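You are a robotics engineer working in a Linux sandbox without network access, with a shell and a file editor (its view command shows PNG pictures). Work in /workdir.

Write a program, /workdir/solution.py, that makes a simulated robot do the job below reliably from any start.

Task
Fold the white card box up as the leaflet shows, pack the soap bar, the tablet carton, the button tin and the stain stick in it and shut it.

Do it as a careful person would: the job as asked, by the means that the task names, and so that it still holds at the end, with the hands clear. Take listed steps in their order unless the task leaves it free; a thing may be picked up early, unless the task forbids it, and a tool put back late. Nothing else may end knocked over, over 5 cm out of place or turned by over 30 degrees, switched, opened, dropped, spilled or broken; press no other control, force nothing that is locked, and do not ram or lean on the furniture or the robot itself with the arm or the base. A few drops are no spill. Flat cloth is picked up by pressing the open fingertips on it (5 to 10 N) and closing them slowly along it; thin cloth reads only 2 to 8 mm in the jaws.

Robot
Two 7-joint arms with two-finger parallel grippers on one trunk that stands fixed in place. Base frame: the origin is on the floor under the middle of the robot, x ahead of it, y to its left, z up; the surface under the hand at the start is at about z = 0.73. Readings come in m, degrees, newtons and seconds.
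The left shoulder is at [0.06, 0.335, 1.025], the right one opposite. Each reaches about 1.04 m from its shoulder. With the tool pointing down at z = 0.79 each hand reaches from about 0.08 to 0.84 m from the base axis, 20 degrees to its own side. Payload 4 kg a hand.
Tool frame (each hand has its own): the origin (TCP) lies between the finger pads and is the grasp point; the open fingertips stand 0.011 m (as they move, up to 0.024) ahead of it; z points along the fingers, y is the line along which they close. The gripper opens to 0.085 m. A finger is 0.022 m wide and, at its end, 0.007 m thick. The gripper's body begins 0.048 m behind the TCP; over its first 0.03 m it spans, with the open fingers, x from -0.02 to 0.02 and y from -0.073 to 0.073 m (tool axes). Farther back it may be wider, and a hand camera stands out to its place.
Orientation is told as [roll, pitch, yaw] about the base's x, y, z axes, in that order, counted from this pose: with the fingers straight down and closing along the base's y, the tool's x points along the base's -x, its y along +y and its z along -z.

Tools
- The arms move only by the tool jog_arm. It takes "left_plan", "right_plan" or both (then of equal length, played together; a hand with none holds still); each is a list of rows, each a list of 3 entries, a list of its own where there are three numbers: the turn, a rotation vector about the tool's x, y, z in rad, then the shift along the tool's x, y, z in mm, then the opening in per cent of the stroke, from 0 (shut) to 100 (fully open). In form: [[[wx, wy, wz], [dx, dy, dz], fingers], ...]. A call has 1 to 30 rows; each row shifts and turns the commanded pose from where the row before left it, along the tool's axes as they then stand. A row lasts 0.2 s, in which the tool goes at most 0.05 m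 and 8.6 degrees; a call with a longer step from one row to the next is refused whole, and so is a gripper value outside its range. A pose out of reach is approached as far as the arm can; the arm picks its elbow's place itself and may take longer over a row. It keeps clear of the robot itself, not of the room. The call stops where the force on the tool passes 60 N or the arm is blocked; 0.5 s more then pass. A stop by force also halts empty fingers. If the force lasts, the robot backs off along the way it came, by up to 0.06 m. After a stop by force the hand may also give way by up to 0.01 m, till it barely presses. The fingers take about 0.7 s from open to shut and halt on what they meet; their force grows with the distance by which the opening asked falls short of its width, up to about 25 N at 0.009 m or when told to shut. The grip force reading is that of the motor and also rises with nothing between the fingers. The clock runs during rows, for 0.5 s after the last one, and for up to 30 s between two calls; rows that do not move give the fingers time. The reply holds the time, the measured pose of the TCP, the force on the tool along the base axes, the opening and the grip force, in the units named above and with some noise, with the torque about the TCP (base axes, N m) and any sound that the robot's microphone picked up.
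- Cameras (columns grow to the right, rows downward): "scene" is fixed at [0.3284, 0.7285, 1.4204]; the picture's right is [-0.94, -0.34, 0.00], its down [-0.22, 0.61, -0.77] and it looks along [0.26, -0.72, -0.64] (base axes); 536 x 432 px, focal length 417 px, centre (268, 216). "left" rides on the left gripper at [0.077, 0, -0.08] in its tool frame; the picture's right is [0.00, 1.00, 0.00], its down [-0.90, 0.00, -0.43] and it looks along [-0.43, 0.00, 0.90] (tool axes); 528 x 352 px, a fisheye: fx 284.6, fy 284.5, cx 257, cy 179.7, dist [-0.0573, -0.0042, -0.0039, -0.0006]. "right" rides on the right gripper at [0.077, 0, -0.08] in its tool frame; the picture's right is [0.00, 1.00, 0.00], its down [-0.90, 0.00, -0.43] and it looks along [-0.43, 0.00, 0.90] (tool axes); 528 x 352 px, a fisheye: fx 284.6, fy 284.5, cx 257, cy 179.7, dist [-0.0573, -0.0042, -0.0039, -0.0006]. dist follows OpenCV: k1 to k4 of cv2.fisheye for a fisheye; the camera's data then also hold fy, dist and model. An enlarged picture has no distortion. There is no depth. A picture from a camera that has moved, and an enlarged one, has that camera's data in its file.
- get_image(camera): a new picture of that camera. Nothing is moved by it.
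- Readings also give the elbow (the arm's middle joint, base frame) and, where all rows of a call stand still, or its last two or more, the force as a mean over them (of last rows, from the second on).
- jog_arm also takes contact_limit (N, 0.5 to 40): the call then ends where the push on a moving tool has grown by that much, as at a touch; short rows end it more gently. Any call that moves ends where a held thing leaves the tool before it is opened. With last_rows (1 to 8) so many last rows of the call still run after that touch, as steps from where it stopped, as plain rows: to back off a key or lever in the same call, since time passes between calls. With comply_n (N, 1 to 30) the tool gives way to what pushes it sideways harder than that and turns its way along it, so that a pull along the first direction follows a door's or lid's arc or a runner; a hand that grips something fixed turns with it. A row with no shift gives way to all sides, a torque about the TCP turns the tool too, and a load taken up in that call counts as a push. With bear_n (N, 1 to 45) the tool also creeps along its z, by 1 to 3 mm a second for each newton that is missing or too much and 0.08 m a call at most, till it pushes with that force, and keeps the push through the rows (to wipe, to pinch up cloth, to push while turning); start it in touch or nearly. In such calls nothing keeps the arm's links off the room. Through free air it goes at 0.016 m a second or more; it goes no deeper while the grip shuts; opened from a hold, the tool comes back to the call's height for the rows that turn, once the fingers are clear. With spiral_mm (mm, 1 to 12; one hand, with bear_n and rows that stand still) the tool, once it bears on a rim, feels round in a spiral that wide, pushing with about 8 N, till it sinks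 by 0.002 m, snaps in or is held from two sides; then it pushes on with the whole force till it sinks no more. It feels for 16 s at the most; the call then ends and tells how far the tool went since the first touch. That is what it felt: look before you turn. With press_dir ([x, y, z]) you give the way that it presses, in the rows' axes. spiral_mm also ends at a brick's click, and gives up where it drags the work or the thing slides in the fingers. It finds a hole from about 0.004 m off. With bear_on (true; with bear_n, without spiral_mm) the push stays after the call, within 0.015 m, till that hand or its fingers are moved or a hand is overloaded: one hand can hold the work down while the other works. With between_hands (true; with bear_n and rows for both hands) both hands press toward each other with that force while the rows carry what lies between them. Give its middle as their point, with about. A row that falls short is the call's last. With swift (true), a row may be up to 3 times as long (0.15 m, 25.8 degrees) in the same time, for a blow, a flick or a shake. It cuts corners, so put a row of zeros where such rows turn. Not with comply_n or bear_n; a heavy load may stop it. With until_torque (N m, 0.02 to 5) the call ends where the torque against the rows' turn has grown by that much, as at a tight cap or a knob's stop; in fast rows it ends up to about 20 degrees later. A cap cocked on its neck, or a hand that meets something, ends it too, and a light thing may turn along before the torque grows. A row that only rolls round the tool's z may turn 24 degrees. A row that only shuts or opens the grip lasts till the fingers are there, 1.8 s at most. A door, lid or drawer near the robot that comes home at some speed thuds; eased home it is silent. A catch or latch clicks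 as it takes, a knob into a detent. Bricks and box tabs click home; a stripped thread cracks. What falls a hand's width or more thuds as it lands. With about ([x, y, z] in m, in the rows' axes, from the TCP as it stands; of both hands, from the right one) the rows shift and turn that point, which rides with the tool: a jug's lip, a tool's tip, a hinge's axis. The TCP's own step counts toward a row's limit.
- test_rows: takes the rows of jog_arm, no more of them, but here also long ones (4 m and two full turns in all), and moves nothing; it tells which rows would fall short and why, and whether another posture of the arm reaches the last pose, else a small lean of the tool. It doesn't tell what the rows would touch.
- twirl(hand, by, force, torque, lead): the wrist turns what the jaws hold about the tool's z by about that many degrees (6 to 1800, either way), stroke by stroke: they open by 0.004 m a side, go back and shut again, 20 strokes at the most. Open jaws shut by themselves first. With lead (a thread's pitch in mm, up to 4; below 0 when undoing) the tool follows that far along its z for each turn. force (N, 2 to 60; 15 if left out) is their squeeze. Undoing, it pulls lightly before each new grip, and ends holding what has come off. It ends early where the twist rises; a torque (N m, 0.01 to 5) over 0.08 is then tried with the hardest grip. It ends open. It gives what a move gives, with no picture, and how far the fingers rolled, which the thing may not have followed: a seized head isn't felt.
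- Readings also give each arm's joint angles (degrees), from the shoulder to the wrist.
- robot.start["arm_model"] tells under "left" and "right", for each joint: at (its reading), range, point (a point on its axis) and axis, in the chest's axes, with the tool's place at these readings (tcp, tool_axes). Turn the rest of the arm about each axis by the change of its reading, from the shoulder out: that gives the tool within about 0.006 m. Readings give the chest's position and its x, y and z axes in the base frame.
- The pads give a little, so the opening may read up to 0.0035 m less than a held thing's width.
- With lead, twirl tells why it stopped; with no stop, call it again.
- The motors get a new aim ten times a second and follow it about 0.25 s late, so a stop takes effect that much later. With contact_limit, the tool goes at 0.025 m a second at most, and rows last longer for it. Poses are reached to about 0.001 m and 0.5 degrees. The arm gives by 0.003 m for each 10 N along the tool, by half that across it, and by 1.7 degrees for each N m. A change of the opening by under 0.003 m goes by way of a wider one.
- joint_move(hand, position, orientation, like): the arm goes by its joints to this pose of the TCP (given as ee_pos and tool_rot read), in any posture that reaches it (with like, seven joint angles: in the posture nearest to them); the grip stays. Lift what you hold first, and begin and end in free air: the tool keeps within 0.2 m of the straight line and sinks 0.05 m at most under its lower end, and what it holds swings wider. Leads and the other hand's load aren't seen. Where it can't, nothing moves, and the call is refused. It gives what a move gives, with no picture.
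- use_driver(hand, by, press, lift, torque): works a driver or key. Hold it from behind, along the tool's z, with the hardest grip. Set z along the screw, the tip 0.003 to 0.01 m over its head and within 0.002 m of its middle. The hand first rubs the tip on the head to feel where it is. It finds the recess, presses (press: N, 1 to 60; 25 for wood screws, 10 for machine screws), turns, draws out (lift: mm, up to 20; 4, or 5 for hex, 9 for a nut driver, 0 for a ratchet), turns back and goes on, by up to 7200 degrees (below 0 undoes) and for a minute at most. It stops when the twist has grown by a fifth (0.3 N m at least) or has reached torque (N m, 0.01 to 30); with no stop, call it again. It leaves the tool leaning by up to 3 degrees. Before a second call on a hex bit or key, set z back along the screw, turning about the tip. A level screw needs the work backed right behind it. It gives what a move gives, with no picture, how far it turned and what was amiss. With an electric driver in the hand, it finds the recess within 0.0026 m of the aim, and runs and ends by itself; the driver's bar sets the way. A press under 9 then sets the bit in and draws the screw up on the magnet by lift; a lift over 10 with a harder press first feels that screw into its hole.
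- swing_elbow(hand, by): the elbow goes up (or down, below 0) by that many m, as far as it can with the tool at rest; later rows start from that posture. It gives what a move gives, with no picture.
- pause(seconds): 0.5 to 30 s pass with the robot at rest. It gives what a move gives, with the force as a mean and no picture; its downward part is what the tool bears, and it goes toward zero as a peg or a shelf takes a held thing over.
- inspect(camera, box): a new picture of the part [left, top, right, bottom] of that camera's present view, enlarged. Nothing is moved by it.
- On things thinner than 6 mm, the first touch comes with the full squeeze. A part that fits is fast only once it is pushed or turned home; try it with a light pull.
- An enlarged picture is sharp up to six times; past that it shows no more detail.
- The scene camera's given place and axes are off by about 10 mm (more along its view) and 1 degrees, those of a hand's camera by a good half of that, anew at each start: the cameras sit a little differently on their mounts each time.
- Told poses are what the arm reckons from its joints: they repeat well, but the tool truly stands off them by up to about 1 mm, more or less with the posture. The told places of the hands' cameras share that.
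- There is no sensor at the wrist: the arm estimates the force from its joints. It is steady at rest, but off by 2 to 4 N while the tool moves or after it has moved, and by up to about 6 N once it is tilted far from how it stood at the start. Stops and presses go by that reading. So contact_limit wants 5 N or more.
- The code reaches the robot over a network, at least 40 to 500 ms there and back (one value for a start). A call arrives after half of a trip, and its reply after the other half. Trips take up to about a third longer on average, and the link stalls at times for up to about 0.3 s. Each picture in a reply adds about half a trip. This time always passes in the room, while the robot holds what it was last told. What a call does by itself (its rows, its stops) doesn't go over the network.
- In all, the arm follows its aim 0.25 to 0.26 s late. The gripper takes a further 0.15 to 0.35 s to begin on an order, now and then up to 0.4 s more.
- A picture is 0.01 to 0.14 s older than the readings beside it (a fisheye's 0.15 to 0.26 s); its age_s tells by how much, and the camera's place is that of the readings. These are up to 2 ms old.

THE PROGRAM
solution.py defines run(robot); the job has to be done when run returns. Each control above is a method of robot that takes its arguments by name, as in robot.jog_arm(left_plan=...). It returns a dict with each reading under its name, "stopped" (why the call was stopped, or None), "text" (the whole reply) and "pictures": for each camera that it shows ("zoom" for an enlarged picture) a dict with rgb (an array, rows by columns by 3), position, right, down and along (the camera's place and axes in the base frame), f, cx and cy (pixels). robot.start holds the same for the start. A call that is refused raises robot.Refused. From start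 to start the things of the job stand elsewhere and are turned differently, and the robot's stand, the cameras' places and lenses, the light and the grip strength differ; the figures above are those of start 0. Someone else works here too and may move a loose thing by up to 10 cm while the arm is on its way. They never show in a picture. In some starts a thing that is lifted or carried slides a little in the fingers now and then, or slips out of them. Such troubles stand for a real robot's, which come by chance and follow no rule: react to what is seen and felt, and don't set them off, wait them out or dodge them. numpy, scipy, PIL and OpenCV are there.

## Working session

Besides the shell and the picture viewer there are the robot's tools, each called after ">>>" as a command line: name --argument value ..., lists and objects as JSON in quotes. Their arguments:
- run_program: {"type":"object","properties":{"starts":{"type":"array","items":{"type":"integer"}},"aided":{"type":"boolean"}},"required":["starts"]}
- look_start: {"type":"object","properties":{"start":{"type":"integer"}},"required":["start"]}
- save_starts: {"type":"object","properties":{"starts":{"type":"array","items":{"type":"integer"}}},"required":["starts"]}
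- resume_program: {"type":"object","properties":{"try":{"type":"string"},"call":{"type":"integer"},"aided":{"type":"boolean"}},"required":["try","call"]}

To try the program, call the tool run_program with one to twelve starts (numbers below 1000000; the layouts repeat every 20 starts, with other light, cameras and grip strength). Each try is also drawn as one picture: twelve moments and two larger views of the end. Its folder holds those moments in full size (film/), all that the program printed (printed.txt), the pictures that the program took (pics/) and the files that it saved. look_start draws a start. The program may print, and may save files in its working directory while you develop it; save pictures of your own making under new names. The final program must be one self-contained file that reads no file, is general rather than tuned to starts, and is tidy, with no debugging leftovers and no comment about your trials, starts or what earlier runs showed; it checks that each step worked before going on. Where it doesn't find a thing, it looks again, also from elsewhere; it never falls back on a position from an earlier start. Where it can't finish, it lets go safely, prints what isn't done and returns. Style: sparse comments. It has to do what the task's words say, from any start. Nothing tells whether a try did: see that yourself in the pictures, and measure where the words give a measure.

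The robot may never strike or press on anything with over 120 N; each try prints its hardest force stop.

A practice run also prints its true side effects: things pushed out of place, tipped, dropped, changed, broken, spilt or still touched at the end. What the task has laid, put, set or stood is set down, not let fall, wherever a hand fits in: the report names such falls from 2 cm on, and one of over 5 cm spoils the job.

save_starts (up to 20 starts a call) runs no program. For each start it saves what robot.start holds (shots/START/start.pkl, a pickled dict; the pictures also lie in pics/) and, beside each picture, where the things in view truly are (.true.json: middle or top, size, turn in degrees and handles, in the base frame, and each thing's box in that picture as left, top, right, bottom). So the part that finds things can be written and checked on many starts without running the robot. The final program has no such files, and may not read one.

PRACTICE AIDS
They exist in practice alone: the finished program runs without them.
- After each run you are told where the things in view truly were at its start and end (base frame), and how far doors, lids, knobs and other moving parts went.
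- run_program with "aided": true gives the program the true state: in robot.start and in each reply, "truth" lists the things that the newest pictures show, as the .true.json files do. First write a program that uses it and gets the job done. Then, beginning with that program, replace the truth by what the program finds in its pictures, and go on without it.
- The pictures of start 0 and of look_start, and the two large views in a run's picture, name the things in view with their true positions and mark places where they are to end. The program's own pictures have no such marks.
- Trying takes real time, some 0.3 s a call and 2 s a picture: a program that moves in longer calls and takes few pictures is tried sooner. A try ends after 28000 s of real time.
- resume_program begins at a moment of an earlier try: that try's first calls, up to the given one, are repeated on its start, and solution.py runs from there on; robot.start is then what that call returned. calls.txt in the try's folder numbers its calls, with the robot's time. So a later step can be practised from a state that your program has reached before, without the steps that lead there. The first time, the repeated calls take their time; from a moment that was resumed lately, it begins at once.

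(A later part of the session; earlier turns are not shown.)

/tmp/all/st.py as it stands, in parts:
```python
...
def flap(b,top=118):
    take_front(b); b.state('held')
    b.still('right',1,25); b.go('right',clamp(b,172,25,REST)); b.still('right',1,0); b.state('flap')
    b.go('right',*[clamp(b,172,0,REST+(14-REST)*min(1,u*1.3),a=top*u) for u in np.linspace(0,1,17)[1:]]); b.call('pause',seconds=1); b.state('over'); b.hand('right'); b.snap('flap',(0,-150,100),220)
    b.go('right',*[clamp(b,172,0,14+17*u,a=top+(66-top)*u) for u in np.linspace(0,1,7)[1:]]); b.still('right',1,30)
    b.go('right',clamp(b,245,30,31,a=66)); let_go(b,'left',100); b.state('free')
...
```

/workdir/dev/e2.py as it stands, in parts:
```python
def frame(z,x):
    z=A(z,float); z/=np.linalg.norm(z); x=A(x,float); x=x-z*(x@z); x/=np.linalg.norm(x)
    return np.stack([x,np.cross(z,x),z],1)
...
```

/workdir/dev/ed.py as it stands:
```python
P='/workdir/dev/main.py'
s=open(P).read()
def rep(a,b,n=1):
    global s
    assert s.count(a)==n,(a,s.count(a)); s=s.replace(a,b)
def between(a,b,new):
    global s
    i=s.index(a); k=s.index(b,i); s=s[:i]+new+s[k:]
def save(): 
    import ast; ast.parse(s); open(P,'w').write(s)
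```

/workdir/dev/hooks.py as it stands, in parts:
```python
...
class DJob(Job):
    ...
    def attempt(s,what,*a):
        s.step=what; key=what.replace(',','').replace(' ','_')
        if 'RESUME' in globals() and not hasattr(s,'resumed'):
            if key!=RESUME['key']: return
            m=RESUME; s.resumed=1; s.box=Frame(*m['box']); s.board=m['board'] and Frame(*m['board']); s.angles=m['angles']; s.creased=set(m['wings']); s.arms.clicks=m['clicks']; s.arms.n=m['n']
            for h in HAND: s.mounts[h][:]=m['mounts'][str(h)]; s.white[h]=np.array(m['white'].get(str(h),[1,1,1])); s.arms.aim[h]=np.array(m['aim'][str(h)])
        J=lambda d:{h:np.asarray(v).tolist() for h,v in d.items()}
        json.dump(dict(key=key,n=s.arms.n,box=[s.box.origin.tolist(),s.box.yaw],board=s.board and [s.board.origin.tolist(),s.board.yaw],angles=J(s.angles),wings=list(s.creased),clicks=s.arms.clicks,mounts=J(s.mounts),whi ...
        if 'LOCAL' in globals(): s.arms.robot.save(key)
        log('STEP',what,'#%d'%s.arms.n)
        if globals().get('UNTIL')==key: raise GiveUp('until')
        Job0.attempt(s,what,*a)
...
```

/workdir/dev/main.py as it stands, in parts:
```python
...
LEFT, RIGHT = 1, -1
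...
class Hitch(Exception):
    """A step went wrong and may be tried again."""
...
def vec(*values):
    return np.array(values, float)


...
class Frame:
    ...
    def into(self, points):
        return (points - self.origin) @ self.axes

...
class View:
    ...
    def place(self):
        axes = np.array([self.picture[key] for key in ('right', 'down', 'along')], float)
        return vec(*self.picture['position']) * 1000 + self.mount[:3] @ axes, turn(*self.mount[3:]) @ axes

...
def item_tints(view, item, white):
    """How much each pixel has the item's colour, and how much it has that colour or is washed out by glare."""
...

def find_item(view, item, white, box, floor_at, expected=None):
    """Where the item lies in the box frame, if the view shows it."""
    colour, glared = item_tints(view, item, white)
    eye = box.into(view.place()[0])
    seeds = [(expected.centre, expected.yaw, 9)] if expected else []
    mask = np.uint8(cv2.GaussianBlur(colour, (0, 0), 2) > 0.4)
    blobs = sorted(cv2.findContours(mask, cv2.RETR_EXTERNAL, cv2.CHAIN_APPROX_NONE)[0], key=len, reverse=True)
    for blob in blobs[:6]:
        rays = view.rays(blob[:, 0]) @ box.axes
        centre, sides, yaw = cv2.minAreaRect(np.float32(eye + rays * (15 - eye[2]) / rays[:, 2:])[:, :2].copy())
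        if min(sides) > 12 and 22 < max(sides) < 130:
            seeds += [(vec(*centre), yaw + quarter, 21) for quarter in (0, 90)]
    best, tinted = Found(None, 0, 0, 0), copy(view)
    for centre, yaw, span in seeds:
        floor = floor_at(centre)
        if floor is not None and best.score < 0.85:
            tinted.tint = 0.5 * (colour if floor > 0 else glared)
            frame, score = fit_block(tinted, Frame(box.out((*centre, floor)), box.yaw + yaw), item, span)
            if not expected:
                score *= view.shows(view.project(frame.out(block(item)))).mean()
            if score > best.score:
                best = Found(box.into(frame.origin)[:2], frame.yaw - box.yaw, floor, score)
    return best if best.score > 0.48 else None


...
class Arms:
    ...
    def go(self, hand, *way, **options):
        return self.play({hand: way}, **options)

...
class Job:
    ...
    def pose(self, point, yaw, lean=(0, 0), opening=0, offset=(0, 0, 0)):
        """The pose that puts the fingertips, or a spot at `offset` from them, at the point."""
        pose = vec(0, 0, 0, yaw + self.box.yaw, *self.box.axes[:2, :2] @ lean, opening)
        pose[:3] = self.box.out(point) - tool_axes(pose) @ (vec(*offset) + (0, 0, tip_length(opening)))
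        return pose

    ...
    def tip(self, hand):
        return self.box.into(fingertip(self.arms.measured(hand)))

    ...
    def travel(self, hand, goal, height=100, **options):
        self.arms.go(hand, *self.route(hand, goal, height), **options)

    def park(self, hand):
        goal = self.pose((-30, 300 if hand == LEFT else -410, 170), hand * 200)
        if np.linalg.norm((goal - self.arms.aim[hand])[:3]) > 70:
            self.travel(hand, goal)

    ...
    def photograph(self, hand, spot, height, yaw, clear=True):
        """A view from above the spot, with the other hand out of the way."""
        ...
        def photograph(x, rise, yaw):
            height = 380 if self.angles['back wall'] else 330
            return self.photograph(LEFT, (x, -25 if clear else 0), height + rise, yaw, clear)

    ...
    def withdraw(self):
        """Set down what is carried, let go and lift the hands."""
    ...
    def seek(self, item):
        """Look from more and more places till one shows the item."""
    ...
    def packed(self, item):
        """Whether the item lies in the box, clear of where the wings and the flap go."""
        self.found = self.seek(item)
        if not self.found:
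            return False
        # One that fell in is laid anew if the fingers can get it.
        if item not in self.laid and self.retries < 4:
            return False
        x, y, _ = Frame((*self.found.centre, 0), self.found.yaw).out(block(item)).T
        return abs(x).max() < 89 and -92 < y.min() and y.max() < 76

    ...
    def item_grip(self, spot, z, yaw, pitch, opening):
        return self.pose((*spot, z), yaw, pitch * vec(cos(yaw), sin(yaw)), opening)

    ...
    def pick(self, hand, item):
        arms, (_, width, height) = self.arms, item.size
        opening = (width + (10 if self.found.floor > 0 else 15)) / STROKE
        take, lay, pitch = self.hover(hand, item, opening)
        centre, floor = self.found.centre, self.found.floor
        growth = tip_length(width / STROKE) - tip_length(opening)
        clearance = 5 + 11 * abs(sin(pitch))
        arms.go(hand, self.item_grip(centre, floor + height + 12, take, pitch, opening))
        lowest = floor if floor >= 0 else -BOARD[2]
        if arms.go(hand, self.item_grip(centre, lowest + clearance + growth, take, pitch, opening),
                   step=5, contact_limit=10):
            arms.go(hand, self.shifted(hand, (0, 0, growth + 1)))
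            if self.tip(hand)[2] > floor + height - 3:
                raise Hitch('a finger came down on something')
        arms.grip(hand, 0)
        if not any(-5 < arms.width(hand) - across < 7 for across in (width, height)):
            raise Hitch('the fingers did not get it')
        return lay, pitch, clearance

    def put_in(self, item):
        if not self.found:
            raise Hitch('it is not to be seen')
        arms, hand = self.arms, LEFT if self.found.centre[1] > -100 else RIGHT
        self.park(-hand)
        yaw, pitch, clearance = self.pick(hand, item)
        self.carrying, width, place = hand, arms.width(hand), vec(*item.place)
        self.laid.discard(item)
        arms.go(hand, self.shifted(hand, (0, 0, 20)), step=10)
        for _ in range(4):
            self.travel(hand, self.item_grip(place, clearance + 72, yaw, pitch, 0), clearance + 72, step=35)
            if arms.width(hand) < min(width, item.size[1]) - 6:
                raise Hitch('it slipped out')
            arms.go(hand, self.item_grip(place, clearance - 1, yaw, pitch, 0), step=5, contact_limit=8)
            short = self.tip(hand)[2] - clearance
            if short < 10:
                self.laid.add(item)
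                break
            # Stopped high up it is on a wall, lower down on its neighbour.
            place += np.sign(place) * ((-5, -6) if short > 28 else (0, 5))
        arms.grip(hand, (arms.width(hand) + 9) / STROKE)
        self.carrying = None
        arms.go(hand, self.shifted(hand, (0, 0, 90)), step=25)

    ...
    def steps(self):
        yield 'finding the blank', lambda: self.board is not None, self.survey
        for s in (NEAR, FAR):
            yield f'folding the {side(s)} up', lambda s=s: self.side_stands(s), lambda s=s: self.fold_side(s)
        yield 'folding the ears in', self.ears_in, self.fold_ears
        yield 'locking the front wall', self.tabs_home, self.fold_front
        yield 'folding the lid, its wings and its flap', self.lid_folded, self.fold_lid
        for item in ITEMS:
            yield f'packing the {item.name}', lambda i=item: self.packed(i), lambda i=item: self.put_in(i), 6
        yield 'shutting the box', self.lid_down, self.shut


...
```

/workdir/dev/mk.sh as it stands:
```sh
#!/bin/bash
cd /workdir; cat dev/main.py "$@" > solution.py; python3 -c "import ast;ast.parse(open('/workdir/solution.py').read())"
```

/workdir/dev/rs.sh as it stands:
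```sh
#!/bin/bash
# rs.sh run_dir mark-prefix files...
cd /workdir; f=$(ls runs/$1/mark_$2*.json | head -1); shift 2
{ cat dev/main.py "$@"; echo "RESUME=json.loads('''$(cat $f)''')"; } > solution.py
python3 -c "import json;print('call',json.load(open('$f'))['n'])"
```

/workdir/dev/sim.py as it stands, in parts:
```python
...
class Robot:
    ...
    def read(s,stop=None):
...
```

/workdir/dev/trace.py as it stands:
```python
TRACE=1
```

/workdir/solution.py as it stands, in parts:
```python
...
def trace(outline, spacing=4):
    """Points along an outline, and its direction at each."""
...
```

```bash
cd /workdir; cat > /tmp/e4.py <<'EOF'
import sys; sys.path.insert(0,'/workdir/dev')
from ed import *
between('''def find_item(view''','''    best, tinted = Found''','''def patches(view, colour, box, height):
    """Middle and yaw of each item-sized patch of colour, taken to lie at this height in the box frame."""
    eye = box.into(view.place()[0])
    mask = np.uint8(cv2.GaussianBlur(colour, (0, 0), 2) > 0.4)
    blobs = sorted(cv2.findContours(mask, cv2.RETR_EXTERNAL, cv2.CHAIN_APPROX_NONE)[0], key=len, reverse=True)
    for blob in blobs[:6]:
        rays = view.rays(blob[:, 0]) @ box.axes
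        centre, sides, yaw = cv2.minAreaRect(np.float32(eye + rays * (height - eye[2]) / rays[:, 2:])[:, :2].copy())
        if min(sides) > 12 and 22 < max(sides) < 130:
            yield vec(*centre), yaw


def find_item(view, item, white, box, floor_at, expected=None):
    """Where the item lies in the box frame, if the view shows it."""
    colour, glared = item_tints(view, item, white)
    seeds = [(expected.centre, expected.yaw, 9)] if expected else []
    seeds += [(centre, yaw + quarter, 21) for centre, yaw in patches(view, colour, box, 15) for quarter in (0, 90)]
''')
rep('''        arms.go(hand, self.item_grip(centre, floor + height + 12, take, pitch, opening))
''','')
between('''    def put_in(self, item):''','''        self.carrying, width, place''','''    def topple(self, item):
        """Sweep a finger just over the walls, in case the item stands on end by them or leans on them."""
        spot = vec(0, 0)
        for height in (380, 280):
            view = self.photograph(LEFT, spot, height, 180)
            colour = item_tints(view, item, self.white[LEFT])[0]
            near = [centre for centre, _ in patches(view, colour, self.box, 45) if (abs(centre) < (170, 160)).all()]
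            if not near:
                return
            spot = near[0]
        beyond = abs(spot) - (96, 84)
        away = np.sign(spot * beyond) * (beyond == beyond.max())
        above, start, end = (self.pose((*spot + away * far, z), 180) for far, z in ((-65, 90), (-65, 60), (45, 60)))
        self.travel(LEFT, above, 90)
        self.arms.go(LEFT, start, end, step=8, contact_limit=10)

    def put_in(self, item):
        try:
            if not self.found:
                raise Hitch('it is not to be seen')
            hand = LEFT if self.found.centre[1] > -100 else RIGHT
            self.park(-hand)
            grip = self.pick(hand, item)
        except Hitch:
            self.withdraw()
            self.topple(item)
            raise
        self.lay(hand, item, *grip)

    def lay(self, hand, item, yaw, pitch, clearance):
        arms = self.arms
''')
rep("lambda i=item: self.put_in(i), 6","lambda i=item: self.put_in(i), 8")
rep("if item not in self.laid and self.retries < 4:","if item not in self.laid and self.retries < 5:")
save()
EOF
python3 /tmp/e4.py; awk 'length>120' dev/main.py; sed -n '/def pick/,/# ---- shutting/p' dev/main.py; for s in 324 327 338; do grep -n -A4 'PRINT.*synthetic' runs/025_start$s/log.txt | cut -c1-100 | tail -5; done
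```

```text
    def pick(self, hand, item):
        arms, (_, width, height) = self.arms, item.size
        opening = (width + (10 if self.found.floor > 0 else 15)) / STROKE
        take, lay, pitch = self.hover(hand, item, opening)
        centre, floor = self.found.centre, self.found.floor
        growth = tip_length(width / STROKE) - tip_length(opening)
        clearance = 5 + 11 * abs(sin(pitch))
        lowest = floor if floor >= 0 else -BOARD[2]
        if arms.go(hand, self.item_grip(centre, lowest + clearance + growth, take, pitch, opening),
                   step=5, contact_limit=10):
            arms.go(hand, self.shifted(hand, (0, 0, growth + 1)))
            if self.tip(hand)[2] > floor + height - 3:
                raise Hitch('a finger came down on something')
        arms.grip(hand, 0)
        if not any(-5 < arms.width(hand) - across < 7 for across in (width, height)):
            raise Hitch('the fingers did not get it')
        return lay, pitch, clearance

    def topple(self, item):
        """Sweep a finger just over the walls, in case the item stands on end by them or leans on them."""
        spot = vec(0, 0)
        for height in (380, 280):
            view = self.photograph(LEFT, spot, height, 180)
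            colour = item_tints(view, item, self.white[LEFT])[0]
            near = [centre for centre, _ in patches(view, colour, self.box, 45) if (abs(centre) < (170, 160)).all()]
            if not near:
                return
            spot = near[0]
        beyond = abs(spot) - (96, 84)
        away = np.sign(spot * beyond) * (beyond == beyond.max())
        above, start, end = (self.pose((*spot + away * far, z), 180) for far, z in ((-65, 90), (-65, 60), (45, 60)))
        self.travel(LEFT, above, 90)
        self.arms.go(LEFT, start, end, step=8, contact_limit=10)

    def put_in(self, item):
        try:
            if not self.found:
                raise Hitch('it is not to be seen')
            hand = LEFT if self.found.centre[1] > -100 else RIGHT
            self.park(-hand)
            grip = self.pick(hand, item)
        except Hitch:
            self.withdraw()
            self.topple(item)
            raise
        self.lay(hand, item, *grip)

    def lay(self, hand, item, yaw, pitch, clearance):
        arms = self.arms
        self.carrying, width, place = hand, arms.width(hand), vec(*item.place)
        self.laid.discard(item)
        arms.go(hand, self.shifted(hand, (0, 0, 20)), step=10)
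        for _ in range(4):
            self.travel(hand, self.item_grip(place, clearance + 72, yaw, pitch, 0), clearance + 72, step=35)
            if arms.width(hand) < min(width, item.size[1]) - 6:
                raise Hitch('it slipped out')
            arms.go(hand, self.item_grip(place, clearance - 1, yaw, pitch, 0), step=5, contact_limit=8)
            short = self.tip(hand)[2] - clearance
            if short < 10:
                self.laid.add(item)
                break
            # Stopped high up it is on a wall, lower down on its neighbour.
            place += np.sign(place) * ((-5, -6) if short > 28 else (0, 5))
        arms.grip(hand, (arms.width(hand) + 9) / STROKE)
        self.carrying = None
        arms.go(hand, self.shifted(hand, (0, 0, 90)), step=25)

    # ---- shutting
249:PRINT packing the tablet carton: synthetic slip
250-     #225 withdraw l[-73.2 103.4 187.9] e[0.3 -0.1 0.9] F[0.6 -0.8 -0.5] w0.0 wt=84 iw=95 flap=6
251-     #226 withdraw r[-30.7 -410.9 200.1] e[0.0 0.0 0.0] F[-0.7 1.0 -0.9] w0.0 wt=84 iw=95 flap=6
252-     #227 photograph l[-52.0 -25.3 262.8] e[1.8 -0.3 0.6] F[0.7 0.5 -0.3] w0.0 wt=84 iw=95 flap=
253-  #228 t=443 look sup 0.96 moved [-0.2 -0.1 -0.2] err [0.2 0.5 -0.4 0.1] wt=84 iw=95 flap=63 nw=
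212:PRINT packing the soap bar: synthetic slip
213-     #198 withdraw l[58.2 79.9 188.1] e[0.2 -0.4 1.1] F[0.1 1.0 -0.8] w0.0 wt=87 lid=-1 flap=63 
214-     #199 withdraw r[-29.9 -413.7 200.0] e[-0.4 -0.4 0.3] F[0.8 -0.1 -0.8] w0.0 wt=87 lid=-1 fla
215-     #200 photograph l[-54.4 -25.4 262.4] e[-0.7 -0.4 0.2] F[1.2 1.4 0.7] w0.0 wt=87 lid=-1 flap
216-  #201 t=417 look sup 0.91 moved [0.0 -0.5 0.0] err [-0.6 1.3 0.0 0.6] wt=87 lid=-1 flap=63 nw=9
208:PRINT packing the soap bar: synthetic slip
209-     #194 withdraw l[-3.5 69.1 191.2] e[0.1 -0.4 0.5] F[0.8 0.3 -1.9] w0.0 wt=87 flap=64 nsbe=93
210-     #195 withdraw r[-30.0 -411.0 200.1] e[0.2 -0.6 0.2] F[-0.1 -0.6 -0.6] w0.0 wt=87 flap=64 ns
211-     #196 photograph l[-53.3 -25.0 261.7] e[0.4 0.0 -0.5] F[0.6 1.0 -1.7] w0.0 wt=87 flap=64 nw=
212-  #197 t=442 look sup 0.95 moved [-0.0 -0.1 0.0] err [0.9 1.2 0.0 0.0] wt=87 flap=64 nw=97 nsbe=
```

```bash
cd /workdir; cat > /tmp/e5.py <<'EOF'
import sys; sys.path.insert(0,'/workdir/dev')
from ed import *
rep('''        if arms.go(hand, self.item_grip(centre, lowest + clearance + growth, take, pitch, opening),
                   step=5, contact_limit=10):
''','''        way = [self.item_grip(centre, z, take, pitch, opening) for z in (floor + 35, lowest + clearance + growth)]
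        if arms.go(hand, *way, step=5, contact_limit=10):
''')
save()
EOF
python3 /tmp/e5.py
python3 - <<'EOF'
p='/workdir/dev/hooks.py'; s=open(p).read()
s=s.replace("s.arms.aim[h]=np.array(m['aim'][str(h)])","s.arms.aim[h]=s.arms.aim[h] if 'mid' in m else np.array(m['aim'][str(h)])")
open(p,'w').write(s)
EOF
cat > dev/rm.sh <<'EOF'
#!/bin/bash
# rm.sh run mark call : resume in mid step
cd /workdir; echo "SLIPS={}" > /tmp/none.py; dev/rs.sh $1 $2 dev/hooks.py dev/trace.py dev/slip.py /tmp/none.py >/dev/null
echo "RESUME.update(mid=1,n=$3); UNTIL='$4'" >> solution.py
EOF
chmod +x dev/rm.sh; dev/rm.sh 025_start324 packing_the_tablet 226 packing_the_button_tin
```

```text
(no output)
```

>>> resume_program --try "025_start324" --call 226 --aided true

```text
start 324: the program ran to its end; ended at 496 s after 34 calls; force stops 0; side effects: none; picture: runs/026_start324/film.png
truly, at the start (base frame, m): white card box middle [0.539, 0.039, 0.743], turned 180.0 degrees; soap bar middle [0.562, 0.374, 0.752], turned -28.0 degrees; white card box inside top [0.539, 0.038, 0.745], turned 180.0 degrees; tablet carton middle [0.395, 0.239, 0.752], turned -137.0 degrees; button tin middle [0.666, -0.415, 0.751], turned 5.0 degrees; stain stick middle [0.576, -0.426, 0.752], turned 93.0 degrees; white card box lid flap middle [0.538, -0.286, 0.743], turned to 0.0 degrees (shut 90.0, open 0.0); white card box inner wall middle [0.54, 0.212, 0.743], turned to -0.0 degrees (shut 90.0, open 0.0); white card box wall top middle [0.54, 0.182, 0.743], turned to -0.0 degrees (shut 90.0, open 0.0); white card box front wall middle [0.54, 0.152, 0.743], turned to -0.0 degrees (shut 90.0, open 0.0); white card box lid middle [0.538, -0.182, 0.743], turned to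 0.0 degrees (shut 90.0, open 0.0); white card box right front ear middle [0.417, 0.152, 0.743], turned to -0.0 degrees (shut 90.0, open 0.0); white card box right lid wing middle [0.426, -0.185, 0.743], turned to 0.0 degrees (shut 90.0, open 0.0); white card box left lid wing middle [0.651, -0.186, 0.743], turned to 0.0 degrees (shut 90.0, open 0.0); white card box left front ear middle [0.663, 0.151, 0.743], turned to -0.0 degrees (shut 90.0, open 0.0); white card box right side middle [0.416, 0.04, 0.743], turned to 0.0 degrees (shut 90.0, open 0.0)
truly, at the end (base frame, m): white card box middle [0.505, 0.049, 0.743], turned -179.0 degrees; soap bar middle [0.542, 0.078, 0.755], turned 90.0 degrees; white card box inside top [0.505, 0.047, 0.745], turned -179.0 degrees; tablet carton middle [0.47, 0.077, 0.755], turned 91.0 degrees; button tin middle [0.666, -0.415, 0.751], turned 5.0 degrees; stain stick middle [0.576, -0.426, 0.752], turned 93.0 degrees; white card box lid flap middle [0.508, -0.222, 0.877], turned to 62.9 degrees (shut 90.0, open 0.0); white card box lid middle [0.507, -0.153, 0.813], turned to -0.5 degrees (shut 90.0, open 0.0); white card box right lid wing middle [0.417, -0.147, 0.832], turned to 96.0 degrees (shut 90.0, open 0.0); white card box wall top middle [0.503, 0.132, 0.797], turned to 83.9 degrees (shut 90.0, open 0.0); white card box right side middle [0.408, 0.047, 0.77], turned to 90.0 degrees (shut 90.0, open 0.0); white card box right back ear middle [0.439, -0.034, 0.77], turned to 92.9 degrees (shut 90.0, open 0.0); white card box left lid wing middle [0.597, -0.145, 0.832], turned to 95.8 degrees (shut 90.0, open 0.0); white card box right front ear middle [0.436, 0.131, 0.77], turned to 89.6 degrees (shut 90.0, open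 0.0); white card box inner wall middle [0.503, 0.128, 0.771], turned to 95.3 degrees (shut 90.0, open 0.0); white card box front wall middle [0.503, 0.135, 0.77], turned to 89.5 degrees (shut 90.0, open 0.0)
truly, parts that move: white card box lid flap turns from 90 (shut) to 0 (open) degrees: 0 at the start, -1 to 118.1 on the way, 62.9 at the end; white card box inner wall turns from 90 (shut) to 0 (open) degrees: -0 at the start, -0 to 108.5 on the way, 95.3 at the end; white card box wall top turns from 90 (shut) to 0 (open) degrees: -0 at the start, -0 to 97.6 on the way, 83.9 at the end; white card box front wall turns from 90 (shut) to 0 (open) degrees: -0 at the start, -0.3 to 90.5 on the way, 89.5 at the end; white card box lid turns from 90 (shut) to 0 (open) degrees: 0 at the start, -4.3 to 7.4 on the way, -0.5 at the end; white card box right front ear turns from 90 (shut) to 0 (open) degrees: -0 at the start, -61.5 to 150.3 on the way, 89.6 at the end; white card box right lid wing turns from 90 (shut) to 0 (open) degrees: 0 at the start, 0 to 163.3 on the way, 96 at the end; white card box left lid wing turns from 90 (shut) to 0 (open) degrees: 0 at the start, 0 to 163.1 on the way, 95.8 at the end
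packing the tablet carton: it is no longer where it was seen
Stopped: until. Not done: packing the button tin; packing the stain stick; shutting the box.
```

```bash
cd /workdir; sed -e 's/wt=.*//' runs/026_start324/log.txt | grep -v -E 'withdraw|photograph' | cut -c1-150; dev/rm.sh 025_start327 packing_the_soap 199 packing_the_tablet_carton
```

```text
STEP packing the tablet carton #226
  #228 t=443 look sup 0.95 moved [0.4 -0.3 -0.2] err [0.9 0.3 -0.4 0.0] 
     tablet carton [-67.7 134.2] yaw 92 floor 0 score 0.50 err [-6.3 4.2 12.9]
     #229 hover l[-67.4 134.8 65.0] e[0.4 0.7 -0.0] F[0.4 -0.7 1.3] w61.2 
     tablet carton [-68.7 103.7] yaw 74 floor 0 score 0.79 err [-6.7 -26.2 36.4]
     #231 hover l[-68.7 103.2 65.3] e[-0.0 -0.6 0.3] F[0.1 -0.1 1.3] w61.2 
     tablet carton [-72.3 112.4] yaw 168 floor 0 score 0.59 err [-10.4 -17.6 -36.0]
     #233 hover l[-72.1 111.9 64.9] e[0.2 -0.5 -0.1] F[0.7 0.3 1.0] w61.2 
     #235 grip l[-72.2 111.9 69.7] e[-0.0 -0.2 -0.1] F[0.7 0.5 0.9] w77.1 
     #242 travel l[-35.5 60.4 89.2] e[-0.0 -1.1 -0.8] F[-0.7 -0.4 0.7] w0.0 
     #243 topple l[-35.2 171.1 59.9] e[0.2 -0.4 -0.1] F[-0.2 -0.8 0.7] w0.0 
PRINT packing the tablet carton: it is no longer where it was seen
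  #247 t=472 look sup 0.95 moved [-0.1 0.0 0.0] err [0.8 0.4 -0.4 0.1] 
     tablet carton [-13.7 168.4] yaw 68 floor 0 score 0.61 err [-0.0 1.5 6.1]
     TRUE [-13.7 166.9 10.4] yaw 62 [0.07, 0.046, 0.02] {'tilt': 180, 'foot_top_z': [0.742, 0.762]} True
     #248 hover l[-13.3 168.3 84.4] e[0.4 0.0 -0.6] F[0.9 -1.4 0.9] w61.2 
     tablet carton [-15.1 165.6] yaw 63 floor 0 score 0.91 err [-1.4 -1.3 0.9]
     #250 pick l[-14.6 165.6 7.3] e[0.6 0.0 -0.8] F[0.2 -0.1 1.8] w61.2 
     #251 grip l[-15.0 165.8 1.9] e[0.2 0.2 -0.4] F[0.4 0.2 1.2] w46.0 
     #252 lay l[-14.8 165.2 22.3] e[0.4 -0.4 -0.0] F[-0.1 0.4 -0.7] w46.0 
     #253 travel l[-35.0 27.8 76.9] e[0.0 -0.1 -0.1] F[0.1 0.3 0.7] w46.0 
     #254 lay l[-35.0 27.2 4.8] e[0.0 -0.7 0.8] F[-1.3 -0.7 3.5] w46.0 
     #255 grip l[-35.6 28.4 7.4] e[-0.6 0.4 -1.0] F[-0.8 -0.1 0.3] w54.7 
     #256 lay l[-35.5 28.0 98.0] e[-0.5 -0.0 -0.4] F[-0.2 -0.2 0.5] w54.7 
  #258 t=494 look sup 0.95 moved [-0.4 0.1 0.1] err [0.4 0.4 -0.4 0.2] 
     tablet carton [-34.2 29.5] yaw 90 floor 3 score 0.99 err [0.6 1.2 0.2]
     TRUE [-34.8 28.3 13.4] yaw 90 [0.07, 0.046, 0.02] {'tilt': 180, 'foot_top_z': [0.745, 0.765]} True
STEP packing the button tin #258
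PRINT Stopped: until. Not done: packing the button tin; packing the stain stick; shutting the box.
```

>>> resume_program --try "025_start327" --call 199 --aided true

```text
start 327: the program ran to its end; ended at 468 s after 30 calls; force stops 0; side effects: none; picture: runs/027_start327/film.png
truly, at the start (base frame, m): white card box middle [0.483, 0.158, 0.743], turned -180.0 degrees; soap bar middle [0.626, 0.427, 0.752], turned -146.0 degrees; white card box inside top [0.483, 0.156, 0.745], turned -180.0 degrees; tablet carton middle [0.348, 0.408, 0.752], turned -39.0 degrees; button tin middle [0.393, -0.351, 0.751], turned -169.0 degrees; stain stick middle [0.478, -0.276, 0.752], turned -141.0 degrees; white card box inner wall middle [0.482, 0.33, 0.743], turned to -0.0 degrees (shut 90.0, open 0.0); white card box wall top middle [0.482, 0.301, 0.743], turned to -0.0 degrees (shut 90.0, open 0.0); white card box front wall middle [0.482, 0.271, 0.743], turned to -0.0 degrees (shut 90.0, open 0.0); white card box lid flap middle [0.485, -0.167, 0.743], turned to 0.0 degrees (shut 90.0, open 0.0); white card box left front ear middle [0.605, 0.271, 0.743], turned to -0.0 degrees (shut 90.0, open 0.0); white card box lid middle [0.484, -0.063, 0.743], turned to 0.0 degrees (shut 90.0, open 0.0); white card box left lid wing middle [0.597, -0.066, 0.743], turned to 0.0 degrees (shut 90.0, open 0.0); white card box right front ear middle [0.359, 0.27, 0.743], turned to -0.0 degrees (shut 90.0, open 0.0); white card box right lid wing middle [0.372, -0.068, 0.743], turned to 0.0 degrees (shut 90.0, open 0.0); white card box left side middle [0.606, 0.159, 0.743], turned to 0.0 degrees (shut 90.0, open 0.0)
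truly, at the end (base frame, m): white card box middle [0.498, 0.176, 0.743], turned 180.0 degrees; soap bar middle [0.53, 0.205, 0.755], turned 91.0 degrees; white card box inside top [0.498, 0.174, 0.745], turned 180.0 degrees; tablet carton middle [0.349, 0.408, 0.752], turned -39.0 degrees; button tin middle [0.394, -0.351, 0.751], turned -169.0 degrees; stain stick middle [0.478, -0.276, 0.752], turned -141.0 degrees; white card box lid flap middle [0.498, -0.098, 0.871], turned to 63.1 degrees (shut 90.0, open 0.0); white card box right side middle [0.402, 0.176, 0.77], turned to 90.0 degrees (shut 90.0, open 0.0); white card box wall top middle [0.498, 0.259, 0.797], turned to 87.2 degrees (shut 90.0, open 0.0); white card box lid middle [0.498, -0.028, 0.81], turned to -0.8 degrees (shut 90.0, open 0.0); white card box right lid wing middle [0.407, -0.021, 0.829], turned to 93.4 degrees (shut 90.0, open 0.0); white card box right back ear middle [0.431, 0.094, 0.77], turned to 93.5 degrees (shut 90.0, open 0.0); white card box right front ear middle [0.431, 0.259, 0.77], turned to 89.6 degrees (shut 90.0, open 0.0); white card box left lid wing middle [0.587, -0.021, 0.829], turned to 98.0 degrees (shut 90.0, open 0.0); white card box inner wall middle [0.498, 0.255, 0.771], turned to 92.0 degrees (shut 90.0, open 0.0); white card box front wall middle [0.498, 0.263, 0.77], turned to 89.5 degrees (shut 90.0, open 0.0)
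truly, parts that move: white card box inner wall turns from 90 (shut) to 0 (open) degrees: -0 at the start, -0 to 108.6 on the way, 92 at the end; white card box wall top turns from 90 (shut) to 0 (open) degrees: -0 at the start, -0 to 97.7 on the way, 87.2 at the end; white card box front wall turns from 90 (shut) to 0 (open) degrees: -0 at the start, -0 to 90.5 on the way, 89.5 at the end; white card box lid flap turns from 90 (shut) to 0 (open) degrees: 0 at the start, -1.5 to 118 on the way, 63.1 at the end; white card box left front ear turns from 90 (shut) to 0 (open) degrees: -0 at the start, -63.3 to 151.5 on the way, 89.6 at the end; white card box lid turns from 90 (shut) to 0 (open) degrees: 0 at the start, -3.9 to 7.5 on the way, -0.8 at the end; white card box left lid wing turns from 90 (shut) to 0 (open) degrees: 0 at the start, 0 to 167.7 on the way, 98 at the end; white card box right front ear turns from 90 (shut) to 0 (open) degrees: -0 at the start, -68.2 to 149.3 on the way, 89.6 at the end
packing the soap bar: it is no longer where it was seen
Stopped: until. Not done: packing the tablet carton; packing the button tin; packing the stain stick; shutting the box.
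```

```bash
cd /workdir; sed -e 's/wt=.*//' runs/027_start327/log.txt | grep -v -E 'withdraw|photograph' | cut -c1-150
```

```text
STEP packing the soap bar #199
  #201 t=417 look sup 0.90 moved [-0.4 -0.6 0.1] err [-1.0 1.1 0.0 0.7] 
     soap bar [65.7 107.7] yaw 76 floor 0 score 0.70 err [6.5 26.6 -0.2]
     #202 hover l[66.1 108.8 64.8] e[0.3 1.1 -0.2] F[0.3 1.2 1.9] w59.5 
     #204 grip l[66.0 108.5 69.8] e[-0.0 0.0 0.1] F[0.4 1.4 1.6] w75.5 
     #211 travel l[57.7 147.0 90.0] e[1.2 -0.3 -0.0] F[-0.4 1.0 1.3] w0.0 
     #212 topple l[57.3 36.7 59.8] e[0.7 -0.7 -0.2] F[0.4 2.1 0.2] w0.0 
PRINT packing the soap bar: it is no longer where it was seen
  #216 t=443 look sup 0.97 moved [0.3 0.4 -0.1] err [-0.7 1.5 0.0 0.5] 
     soap bar [54.8 15.8] yaw 88 floor 3 score 0.99 err [-0.0 1.9 -0.0]
     TRUE [54.8 13.9 13.0] yaw 88 [0.068, 0.044, 0.02] {'tilt': 180, 'foot_top_z': [0.745, 0.765]} True
     #217 hover l[55.2 16.3 85.5] e[0.3 0.5 0.5] F[0.0 2.6 1.1] w54.4 
   !! #218 ["stopped in row 16 (left hand): the force on the tool changed by as much as was asked; the commanded pose now lies on the row's line, as f
     #218 pick l[56.5 15.4 15.9] e[0.0 0.0 0.0] F[-0.3 0.7 2.0] w54.4 
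     #219 pick l[54.7 16.0 17.8] e[-1.5 0.5 -0.9] F[0.6 2.4 0.4] w54.4 
     #220 grip l[55.0 16.0 13.9] e[-1.2 0.5 -0.6] F[1.0 1.8 -0.2] w44.0 
     #221 lay l[55.2 15.8 33.8] e[-1.0 0.3 -0.7] F[0.0 0.9 -0.4] w44.0 
     #222 travel l[35.3 29.8 76.5] e[-0.4 -0.4 -0.5] F[0.9 0.3 -0.3] w44.0 
   !! #223 ["stopped in row 15 (left hand): the force on the tool changed by as much as was asked; the commanded pose now lies on the row's line, as f
     #223 lay l[34.4 30.0 14.0] e[0.0 0.0 0.0] F[-0.9 0.7 1.9] w44.0 
     #224 grip l[34.5 29.9 18.1] e[0.0 -0.1 0.1] F[-0.2 0.9 1.5] w53.1 
     #225 lay l[35.2 30.1 107.9] e[0.7 0.1 -0.1] F[-0.3 0.9 -0.2] w53.1 
  #227 t=466 look sup 0.97 moved [3.1 1.1 -0.5] err [0.4 1.7 0.0 0.1] 
     soap bar [31.7 29.3] yaw 91 floor 3 score 0.99 err [0.1 2.0 -0.1]
     TRUE [31.6 27.3 13.0] yaw -89 [0.068, 0.044, 0.02] {'tilt': 180, 'foot_top_z': [0.745, 0.765]} True
STEP packing the tablet carton #227
PRINT Stopped: until. Not done: packing the tablet carton; packing the button tin; packing the stain stick; shutting the box.
```

```bash
cd /workdir; cat > /tmp/e6.py <<'EOF'
import sys; sys.path.insert(0,'/workdir/dev')
from ed import *
rep('''        return lay, pitch, clearance
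''','''        return lay, pitch, max(clearance, self.tip(hand)[2] - floor - 2)
''')
rep('''    def pick(self, hand, item):
''','''    def pick(self, hand, item):
        """Grip the item. Gives the yaw and pitch for laying it and the fingertips' height above its underside."""
''')
rep('''        """Whether the item lies in the box, clear of where the wings and the flap go."""
        self.found = self.seek(item)
        if not self.found:
            return False
        # One that fell in is laid anew if the fingers can get it.
        if item not in self.laid and self.retries < 5:
            return False
''','''        """Whether the item lies in the box, clear of the wings and the flap. One that fell in is laid anew."""
        self.found = self.seek(item)
        if not self.found or (item not in self.laid and self.retries < 5):
            return False
''')
save()
EOF
python3 /tmp/e6.py; awk 'length>120' dev/main.py; dev/mk.sh; cp dev/main.py dev/main_028.py; python3 -m pyflakes solution.py 2>&1 | head
```

```text
python3.13: No module named pyflakes
```

>>> run_program --starts '[400,401,402,403,404,405,406,407,408,409,410,411]'

```text
start 400: the program ran to its end; ended at 149 s after 74 calls; force stops 0; side effects: none; picture: runs/028_start400/film.png
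truly, at the start (base frame, m): white card box middle [0.584, 0.061, 0.743], turned 180.0 degrees; soap bar middle [0.636, 0.369, 0.752], turned -42.0 degrees; white card box inside top [0.584, 0.059, 0.745], turned 180.0 degrees; tablet carton middle [0.511, 0.386, 0.752], turned -22.0 degrees; button tin middle [0.503, -0.435, 0.751], turned -148.0 degrees; stain stick middle [0.723, -0.371, 0.752], turned -159.0 degrees; white card box right lid wing middle [0.469, -0.163, 0.743], turned to 0.0 degrees (shut 90.0, open 0.0); white card box right back ear middle [0.46, -0.051, 0.743], turned to 0.0 degrees (shut 90.0, open 0.0); white card box right front ear middle [0.461, 0.174, 0.743], turned to -0.0 degrees (shut 90.0, open 0.0); white card box right side middle [0.46, 0.061, 0.743], turned to 0.0 degrees (shut 90.0, open 0.0); white card box lid middle [0.582, -0.161, 0.743], turned to 0.0 degrees (shut 90.0, open 0.0); white card box back wall middle [0.583, -0.053, 0.743], turned to -0.0 degrees (shut 90.0, open 0.0); white card box front wall middle [0.584, 0.174, 0.743], turned to -0.0 degrees (shut 90.0, open 0.0); white card box wall top middle [0.585, 0.204, 0.743], turned to -0.0 degrees (shut 90.0, open 0.0); white card box inner wall middle [0.585, 0.233, 0.743], turned to -0.0 degrees (shut 90.0, open 0.0); white card box lid flap middle [0.581, -0.264, 0.743], turned to 0.0 degrees (shut 90.0, open 0.0)
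truly, at the end (base frame, m): white card box middle [0.565, 0.059, 0.743], turned -175.0 degrees; soap bar middle [0.636, 0.368, 0.752], turned -43.0 degrees; white card box inside top [0.565, 0.057, 0.745], turned -175.0 degrees; tablet carton middle [0.511, 0.386, 0.752], turned -22.0 degrees; button tin middle [0.504, -0.435, 0.751], turned -148.0 degrees; stain stick middle [0.723, -0.371, 0.752], turned -160.0 degrees; white card box right side middle [0.442, 0.048, 0.747], turned to 7.1 degrees (shut 90.0, open 0.0); white card box lid flap middle [0.595, -0.264, 0.743], turned to 0.0 degrees (shut 90.0, open 0.0); white card box right back ear middle [0.453, -0.064, 0.747], turned to 0.0 degrees (shut 90.0, open 0.0); laundry kit board middle [0.584, -0.011, 0.736], turned -90.0 degrees; white card box back wall middle [0.575, -0.054, 0.743], turned to -0.0 degrees (shut 90.0, open 0.0); white card box right front ear middle [0.432, 0.16, 0.747], turned to 0.0 degrees (shut 90.0, open 0.0); white card box front wall middle [0.554, 0.172, 0.744], turned to 0.0 degrees (shut 90.0, open 0.0); white card box wall top middle [0.551, 0.202, 0.744], turned to -0.0 degrees (shut 90.0, open 0.0); white card box lid middle [0.585, -0.161, 0.743], turned to 0.0 degrees (shut 90.0, open 0.0); white card box right lid wing middle [0.474, -0.175, 0.744], turned to 0.0 degrees (shut 90.0, open 0.0)
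truly, parts that move: white card box right lid wing turns from 90 (shut) to 0 (open) degrees: 0 at the start, 0 to 0 on the way, 0 at the end; white card box right back ear turns from 90 (shut) to 0 (open) degrees: 0 at the start, 0 to 0.1 on the way, 0 at the end; white card box right front ear turns from 90 (shut) to 0 (open) degrees: -0 at the start, -0 to -0 on the way, 0 at the end; white card box right side turns from 90 (shut) to 0 (open) degrees: 0 at the start, 0 to 25.3 on the way, 7.1 at the end; white card box lid turns from 90 (shut) to 0 (open) degrees: 0 at the start, 0 to 0 on the way, 0 at the end; white card box back wall turns from 90 (shut) to 0 (open) degrees: -0 at the start, -0 to -0 on the way, -0 at the end; white card box front wall turns from 90 (shut) to 0 (open) degrees: -0 at the start, -0 to -0 on the way, 0 at the end; white card box wall top turns from 90 (shut) to 0 (open) degrees: -0 at the start, -0 to -0 on the way, -0 at the end
Stopped: folding the near side up did not work. Not done: folding the near side up; folding the far side up; folding the ears in; locking the front wall; folding the lid, its wings and its flap; packing the soap bar; packing the tablet carton; packing the button tin; packing the stain stick; shutting the box.

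start 401: the program ran to its end; ended at 607 s after 271 calls; force stops 0; side effects: none; picture: runs/028_start401/film.png
truly, at the start (base frame, m): white card box middle [0.599, 0.052, 0.743], turned -180.0 degrees; soap bar middle [0.737, 0.352, 0.752], turned 154.0 degrees; white card box inside top [0.599, 0.05, 0.745], turned -180.0 degrees; tablet carton middle [0.502, 0.392, 0.752], turned -85.0 degrees; button tin middle [0.738, -0.327, 0.751], turned -12.0 degrees; stain stick middle [0.645, -0.435, 0.752], turned 97.0 degrees; white card box right lid wing middle [0.488, -0.173, 0.743], turned to 0.0 degrees (shut 90.0, open 0.0); white card box right front ear middle [0.476, 0.164, 0.743], turned to -0.0 degrees (shut 90.0, open 0.0); white card box inner wall middle [0.599, 0.224, 0.743], turned to -0.0 degrees (shut 90.0, open 0.0); white card box lid flap middle [0.601, -0.273, 0.743], turned to 0.0 degrees (shut 90.0, open 0.0); white card box lid middle [0.6, -0.169, 0.743], turned to 0.0 degrees (shut 90.0, open 0.0); white card box wall top middle [0.599, 0.195, 0.743], turned to -0.0 degrees (shut 90.0, open 0.0); white card box front wall middle [0.599, 0.165, 0.743], turned to -0.0 degrees (shut 90.0, open 0.0); white card box right back ear middle [0.477, -0.061, 0.743], turned to 0.0 degrees (shut 90.0, open 0.0); white card box back wall middle [0.6, -0.061, 0.743], turned to -0.0 degrees (shut 90.0, open 0.0); white card box right side middle [0.476, 0.051, 0.743], turned to 0.0 degrees (shut 90.0, open 0.0)
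truly, at the end (base frame, m): white card box back wall middle [0.572, -0.026, 0.77], turned to 87.9 degrees (shut 90.0, open 0.0); white card box lid middle [0.571, 0.055, 0.796], turned to 92.3 degrees (shut 90.0, open 0.0); white card box right lid wing middle [0.482, 0.058, 0.776], turned to 97.7 degrees (shut 90.0, open 0.0); white card box right side middle [0.474, 0.061, 0.77], turned to 89.6 degrees (shut 90.0, open 0.0); laundry kit board middle [0.6, -0.02, 0.736], turned -90.0 degrees; white card box left lid wing middle [0.661, 0.059, 0.776], turned to 96.4 degrees (shut 90.0, open 0.0); white card box left side middle [0.668, 0.062, 0.77], turned to 89.3 degrees (shut 90.0, open 0.0); white card box wall top middle [0.571, 0.145, 0.797], turned to 85.3 degrees (shut 90.0, open 0.0); white card box lid flap middle [0.571, 0.137, 0.774], turned to 87.5 degrees (shut 90.0, open 0.0); white card box inner wall middle [0.571, 0.142, 0.771], turned to 93.9 degrees (shut 90.0, open 0.0); white card box front wall middle [0.571, 0.149, 0.77], turned to 89.5 degrees (shut 90.0, open 0.0); dryer ball middle [0.732, -0.661, 0.756], turned -176.0 degrees; ball holder middle [0.559, -0.73, 0.742], turned -90.0 degrees
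truly, parts that move: white card box right lid wing turns from 90 (shut) to 0 (open) degrees: 0 at the start, -0.4 to 166.3 on the way, 97.7 at the end; white card box right front ear turns from 90 (shut) to 0 (open) degrees: -0 at the start, -65.4 to 155.1 on the way, 89.6 at the end; white card box inner wall turns from 90 (shut) to 0 (open) degrees: -0 at the start, -0 to 109.4 on the way, 93.9 at the end; white card box lid flap turns from 90 (shut) to 0 (open) degrees: 0 at the start, -1.1 to 117.7 on the way, 87.5 at the end; white card box lid turns from 90 (shut) to 0 (open) degrees: 0 at the start, -4.1 to 92.3 on the way, 92.3 at the end; white card box wall top turns from 90 (shut) to 0 (open) degrees: -0 at the start, -0 to 97.7 on the way, 85.3 at the end; white card box front wall turns from 90 (shut) to 0 (open) degrees: -0 at the start, -0.5 to 90.5 on the way, 89.5 at the end; white card box right back ear turns from 90 (shut) to 0 (open) degrees: 0 at the start, -65.3 to 156.5 on the way, 90.7 at the end
packing the button tin: stopped in row 7 (right hand): the held thing left the tool; the commanded pose is now the measured one
The box is folded, packed and shut.

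start 402: the program ran to its end; ended at 588 s after 271 calls; force stops 0; side effects: none; picture: runs/028_start402/film.png
truly, at the start (base frame, m): white card box middle [0.499, 0.145, 0.743], turned -180.0 degrees; soap bar middle [0.49, 0.459, 0.752], turned -67.0 degrees; white card box inside top [0.499, 0.143, 0.745], turned -180.0 degrees; tablet carton middle [0.35, 0.353, 0.752], turned -48.0 degrees; button tin middle [0.493, -0.251, 0.751], turned -136.0 degrees; stain stick middle [0.59, -0.341, 0.752], turned -172.0 degrees; white card box inner wall middle [0.498, 0.317, 0.743], turned to -0.0 degrees (shut 90.0, open 0.0); white card box wall top middle [0.498, 0.288, 0.743], turned to -0.0 degrees (shut 90.0, open 0.0); white card box right lid wing middle [0.388, -0.081, 0.743], turned to 0.0 degrees (shut 90.0, open 0.0); white card box lid middle [0.501, -0.077, 0.743], turned to 0.0 degrees (shut 90.0, open 0.0); white card box lid flap middle [0.501, -0.18, 0.743], turned to 0.0 degrees (shut 90.0, open 0.0); white card box front wall middle [0.498, 0.258, 0.743], turned to -0.0 degrees (shut 90.0, open 0.0); white card box right front ear middle [0.375, 0.256, 0.743], turned to -0.0 degrees (shut 90.0, open 0.0); white card box left front ear middle [0.621, 0.258, 0.743], turned to -0.0 degrees (shut 90.0, open 0.0); white card box back wall middle [0.5, 0.031, 0.743], turned to -0.0 degrees (shut 90.0, open 0.0); white card box right back ear middle [0.377, 0.031, 0.743], turned to 0.0 degrees (shut 90.0, open 0.0)
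truly, at the end (base frame, m): white card box middle [0.484, 0.158, 0.743], turned -176.0 degrees; white card box back wall middle [0.49, 0.07, 0.77], turned to 87.9 degrees (shut 90.0, open 0.0); white card box lid middle [0.484, 0.151, 0.796], turned to 92.7 degrees (shut 90.0, open 0.0); white card box right lid wing middle [0.394, 0.147, 0.775], turned to 96.1 degrees (shut 90.0, open 0.0); laundry kit board middle [0.5, 0.073, 0.736], turned -90.0 degrees; white card box right side middle [0.387, 0.15, 0.77], turned to 89.8 degrees (shut 90.0, open 0.0); white card box left lid wing middle [0.573, 0.161, 0.775], turned to 96.6 degrees (shut 90.0, open 0.0); white card box left side middle [0.58, 0.165, 0.77], turned to 89.9 degrees (shut 90.0, open 0.0); white card box wall top middle [0.477, 0.241, 0.797], turned to 86.4 degrees (shut 90.0, open 0.0); white card box lid flap middle [0.478, 0.233, 0.773], turned to 87.1 degrees (shut 90.0, open 0.0); white card box inner wall middle [0.478, 0.237, 0.771], turned to 92.8 degrees (shut 90.0, open 0.0); white card box front wall middle [0.477, 0.244, 0.77], turned to 89.5 degrees (shut 90.0, open 0.0); dryer ball middle [0.632, -0.561, 0.756], turned -176.0 degrees; laundry kit leaflet middle [0.822, 0.046, 0.863], turned -87.0 degrees; ball holder middle [0.459, -0.63, 0.742], turned -90.0 degrees
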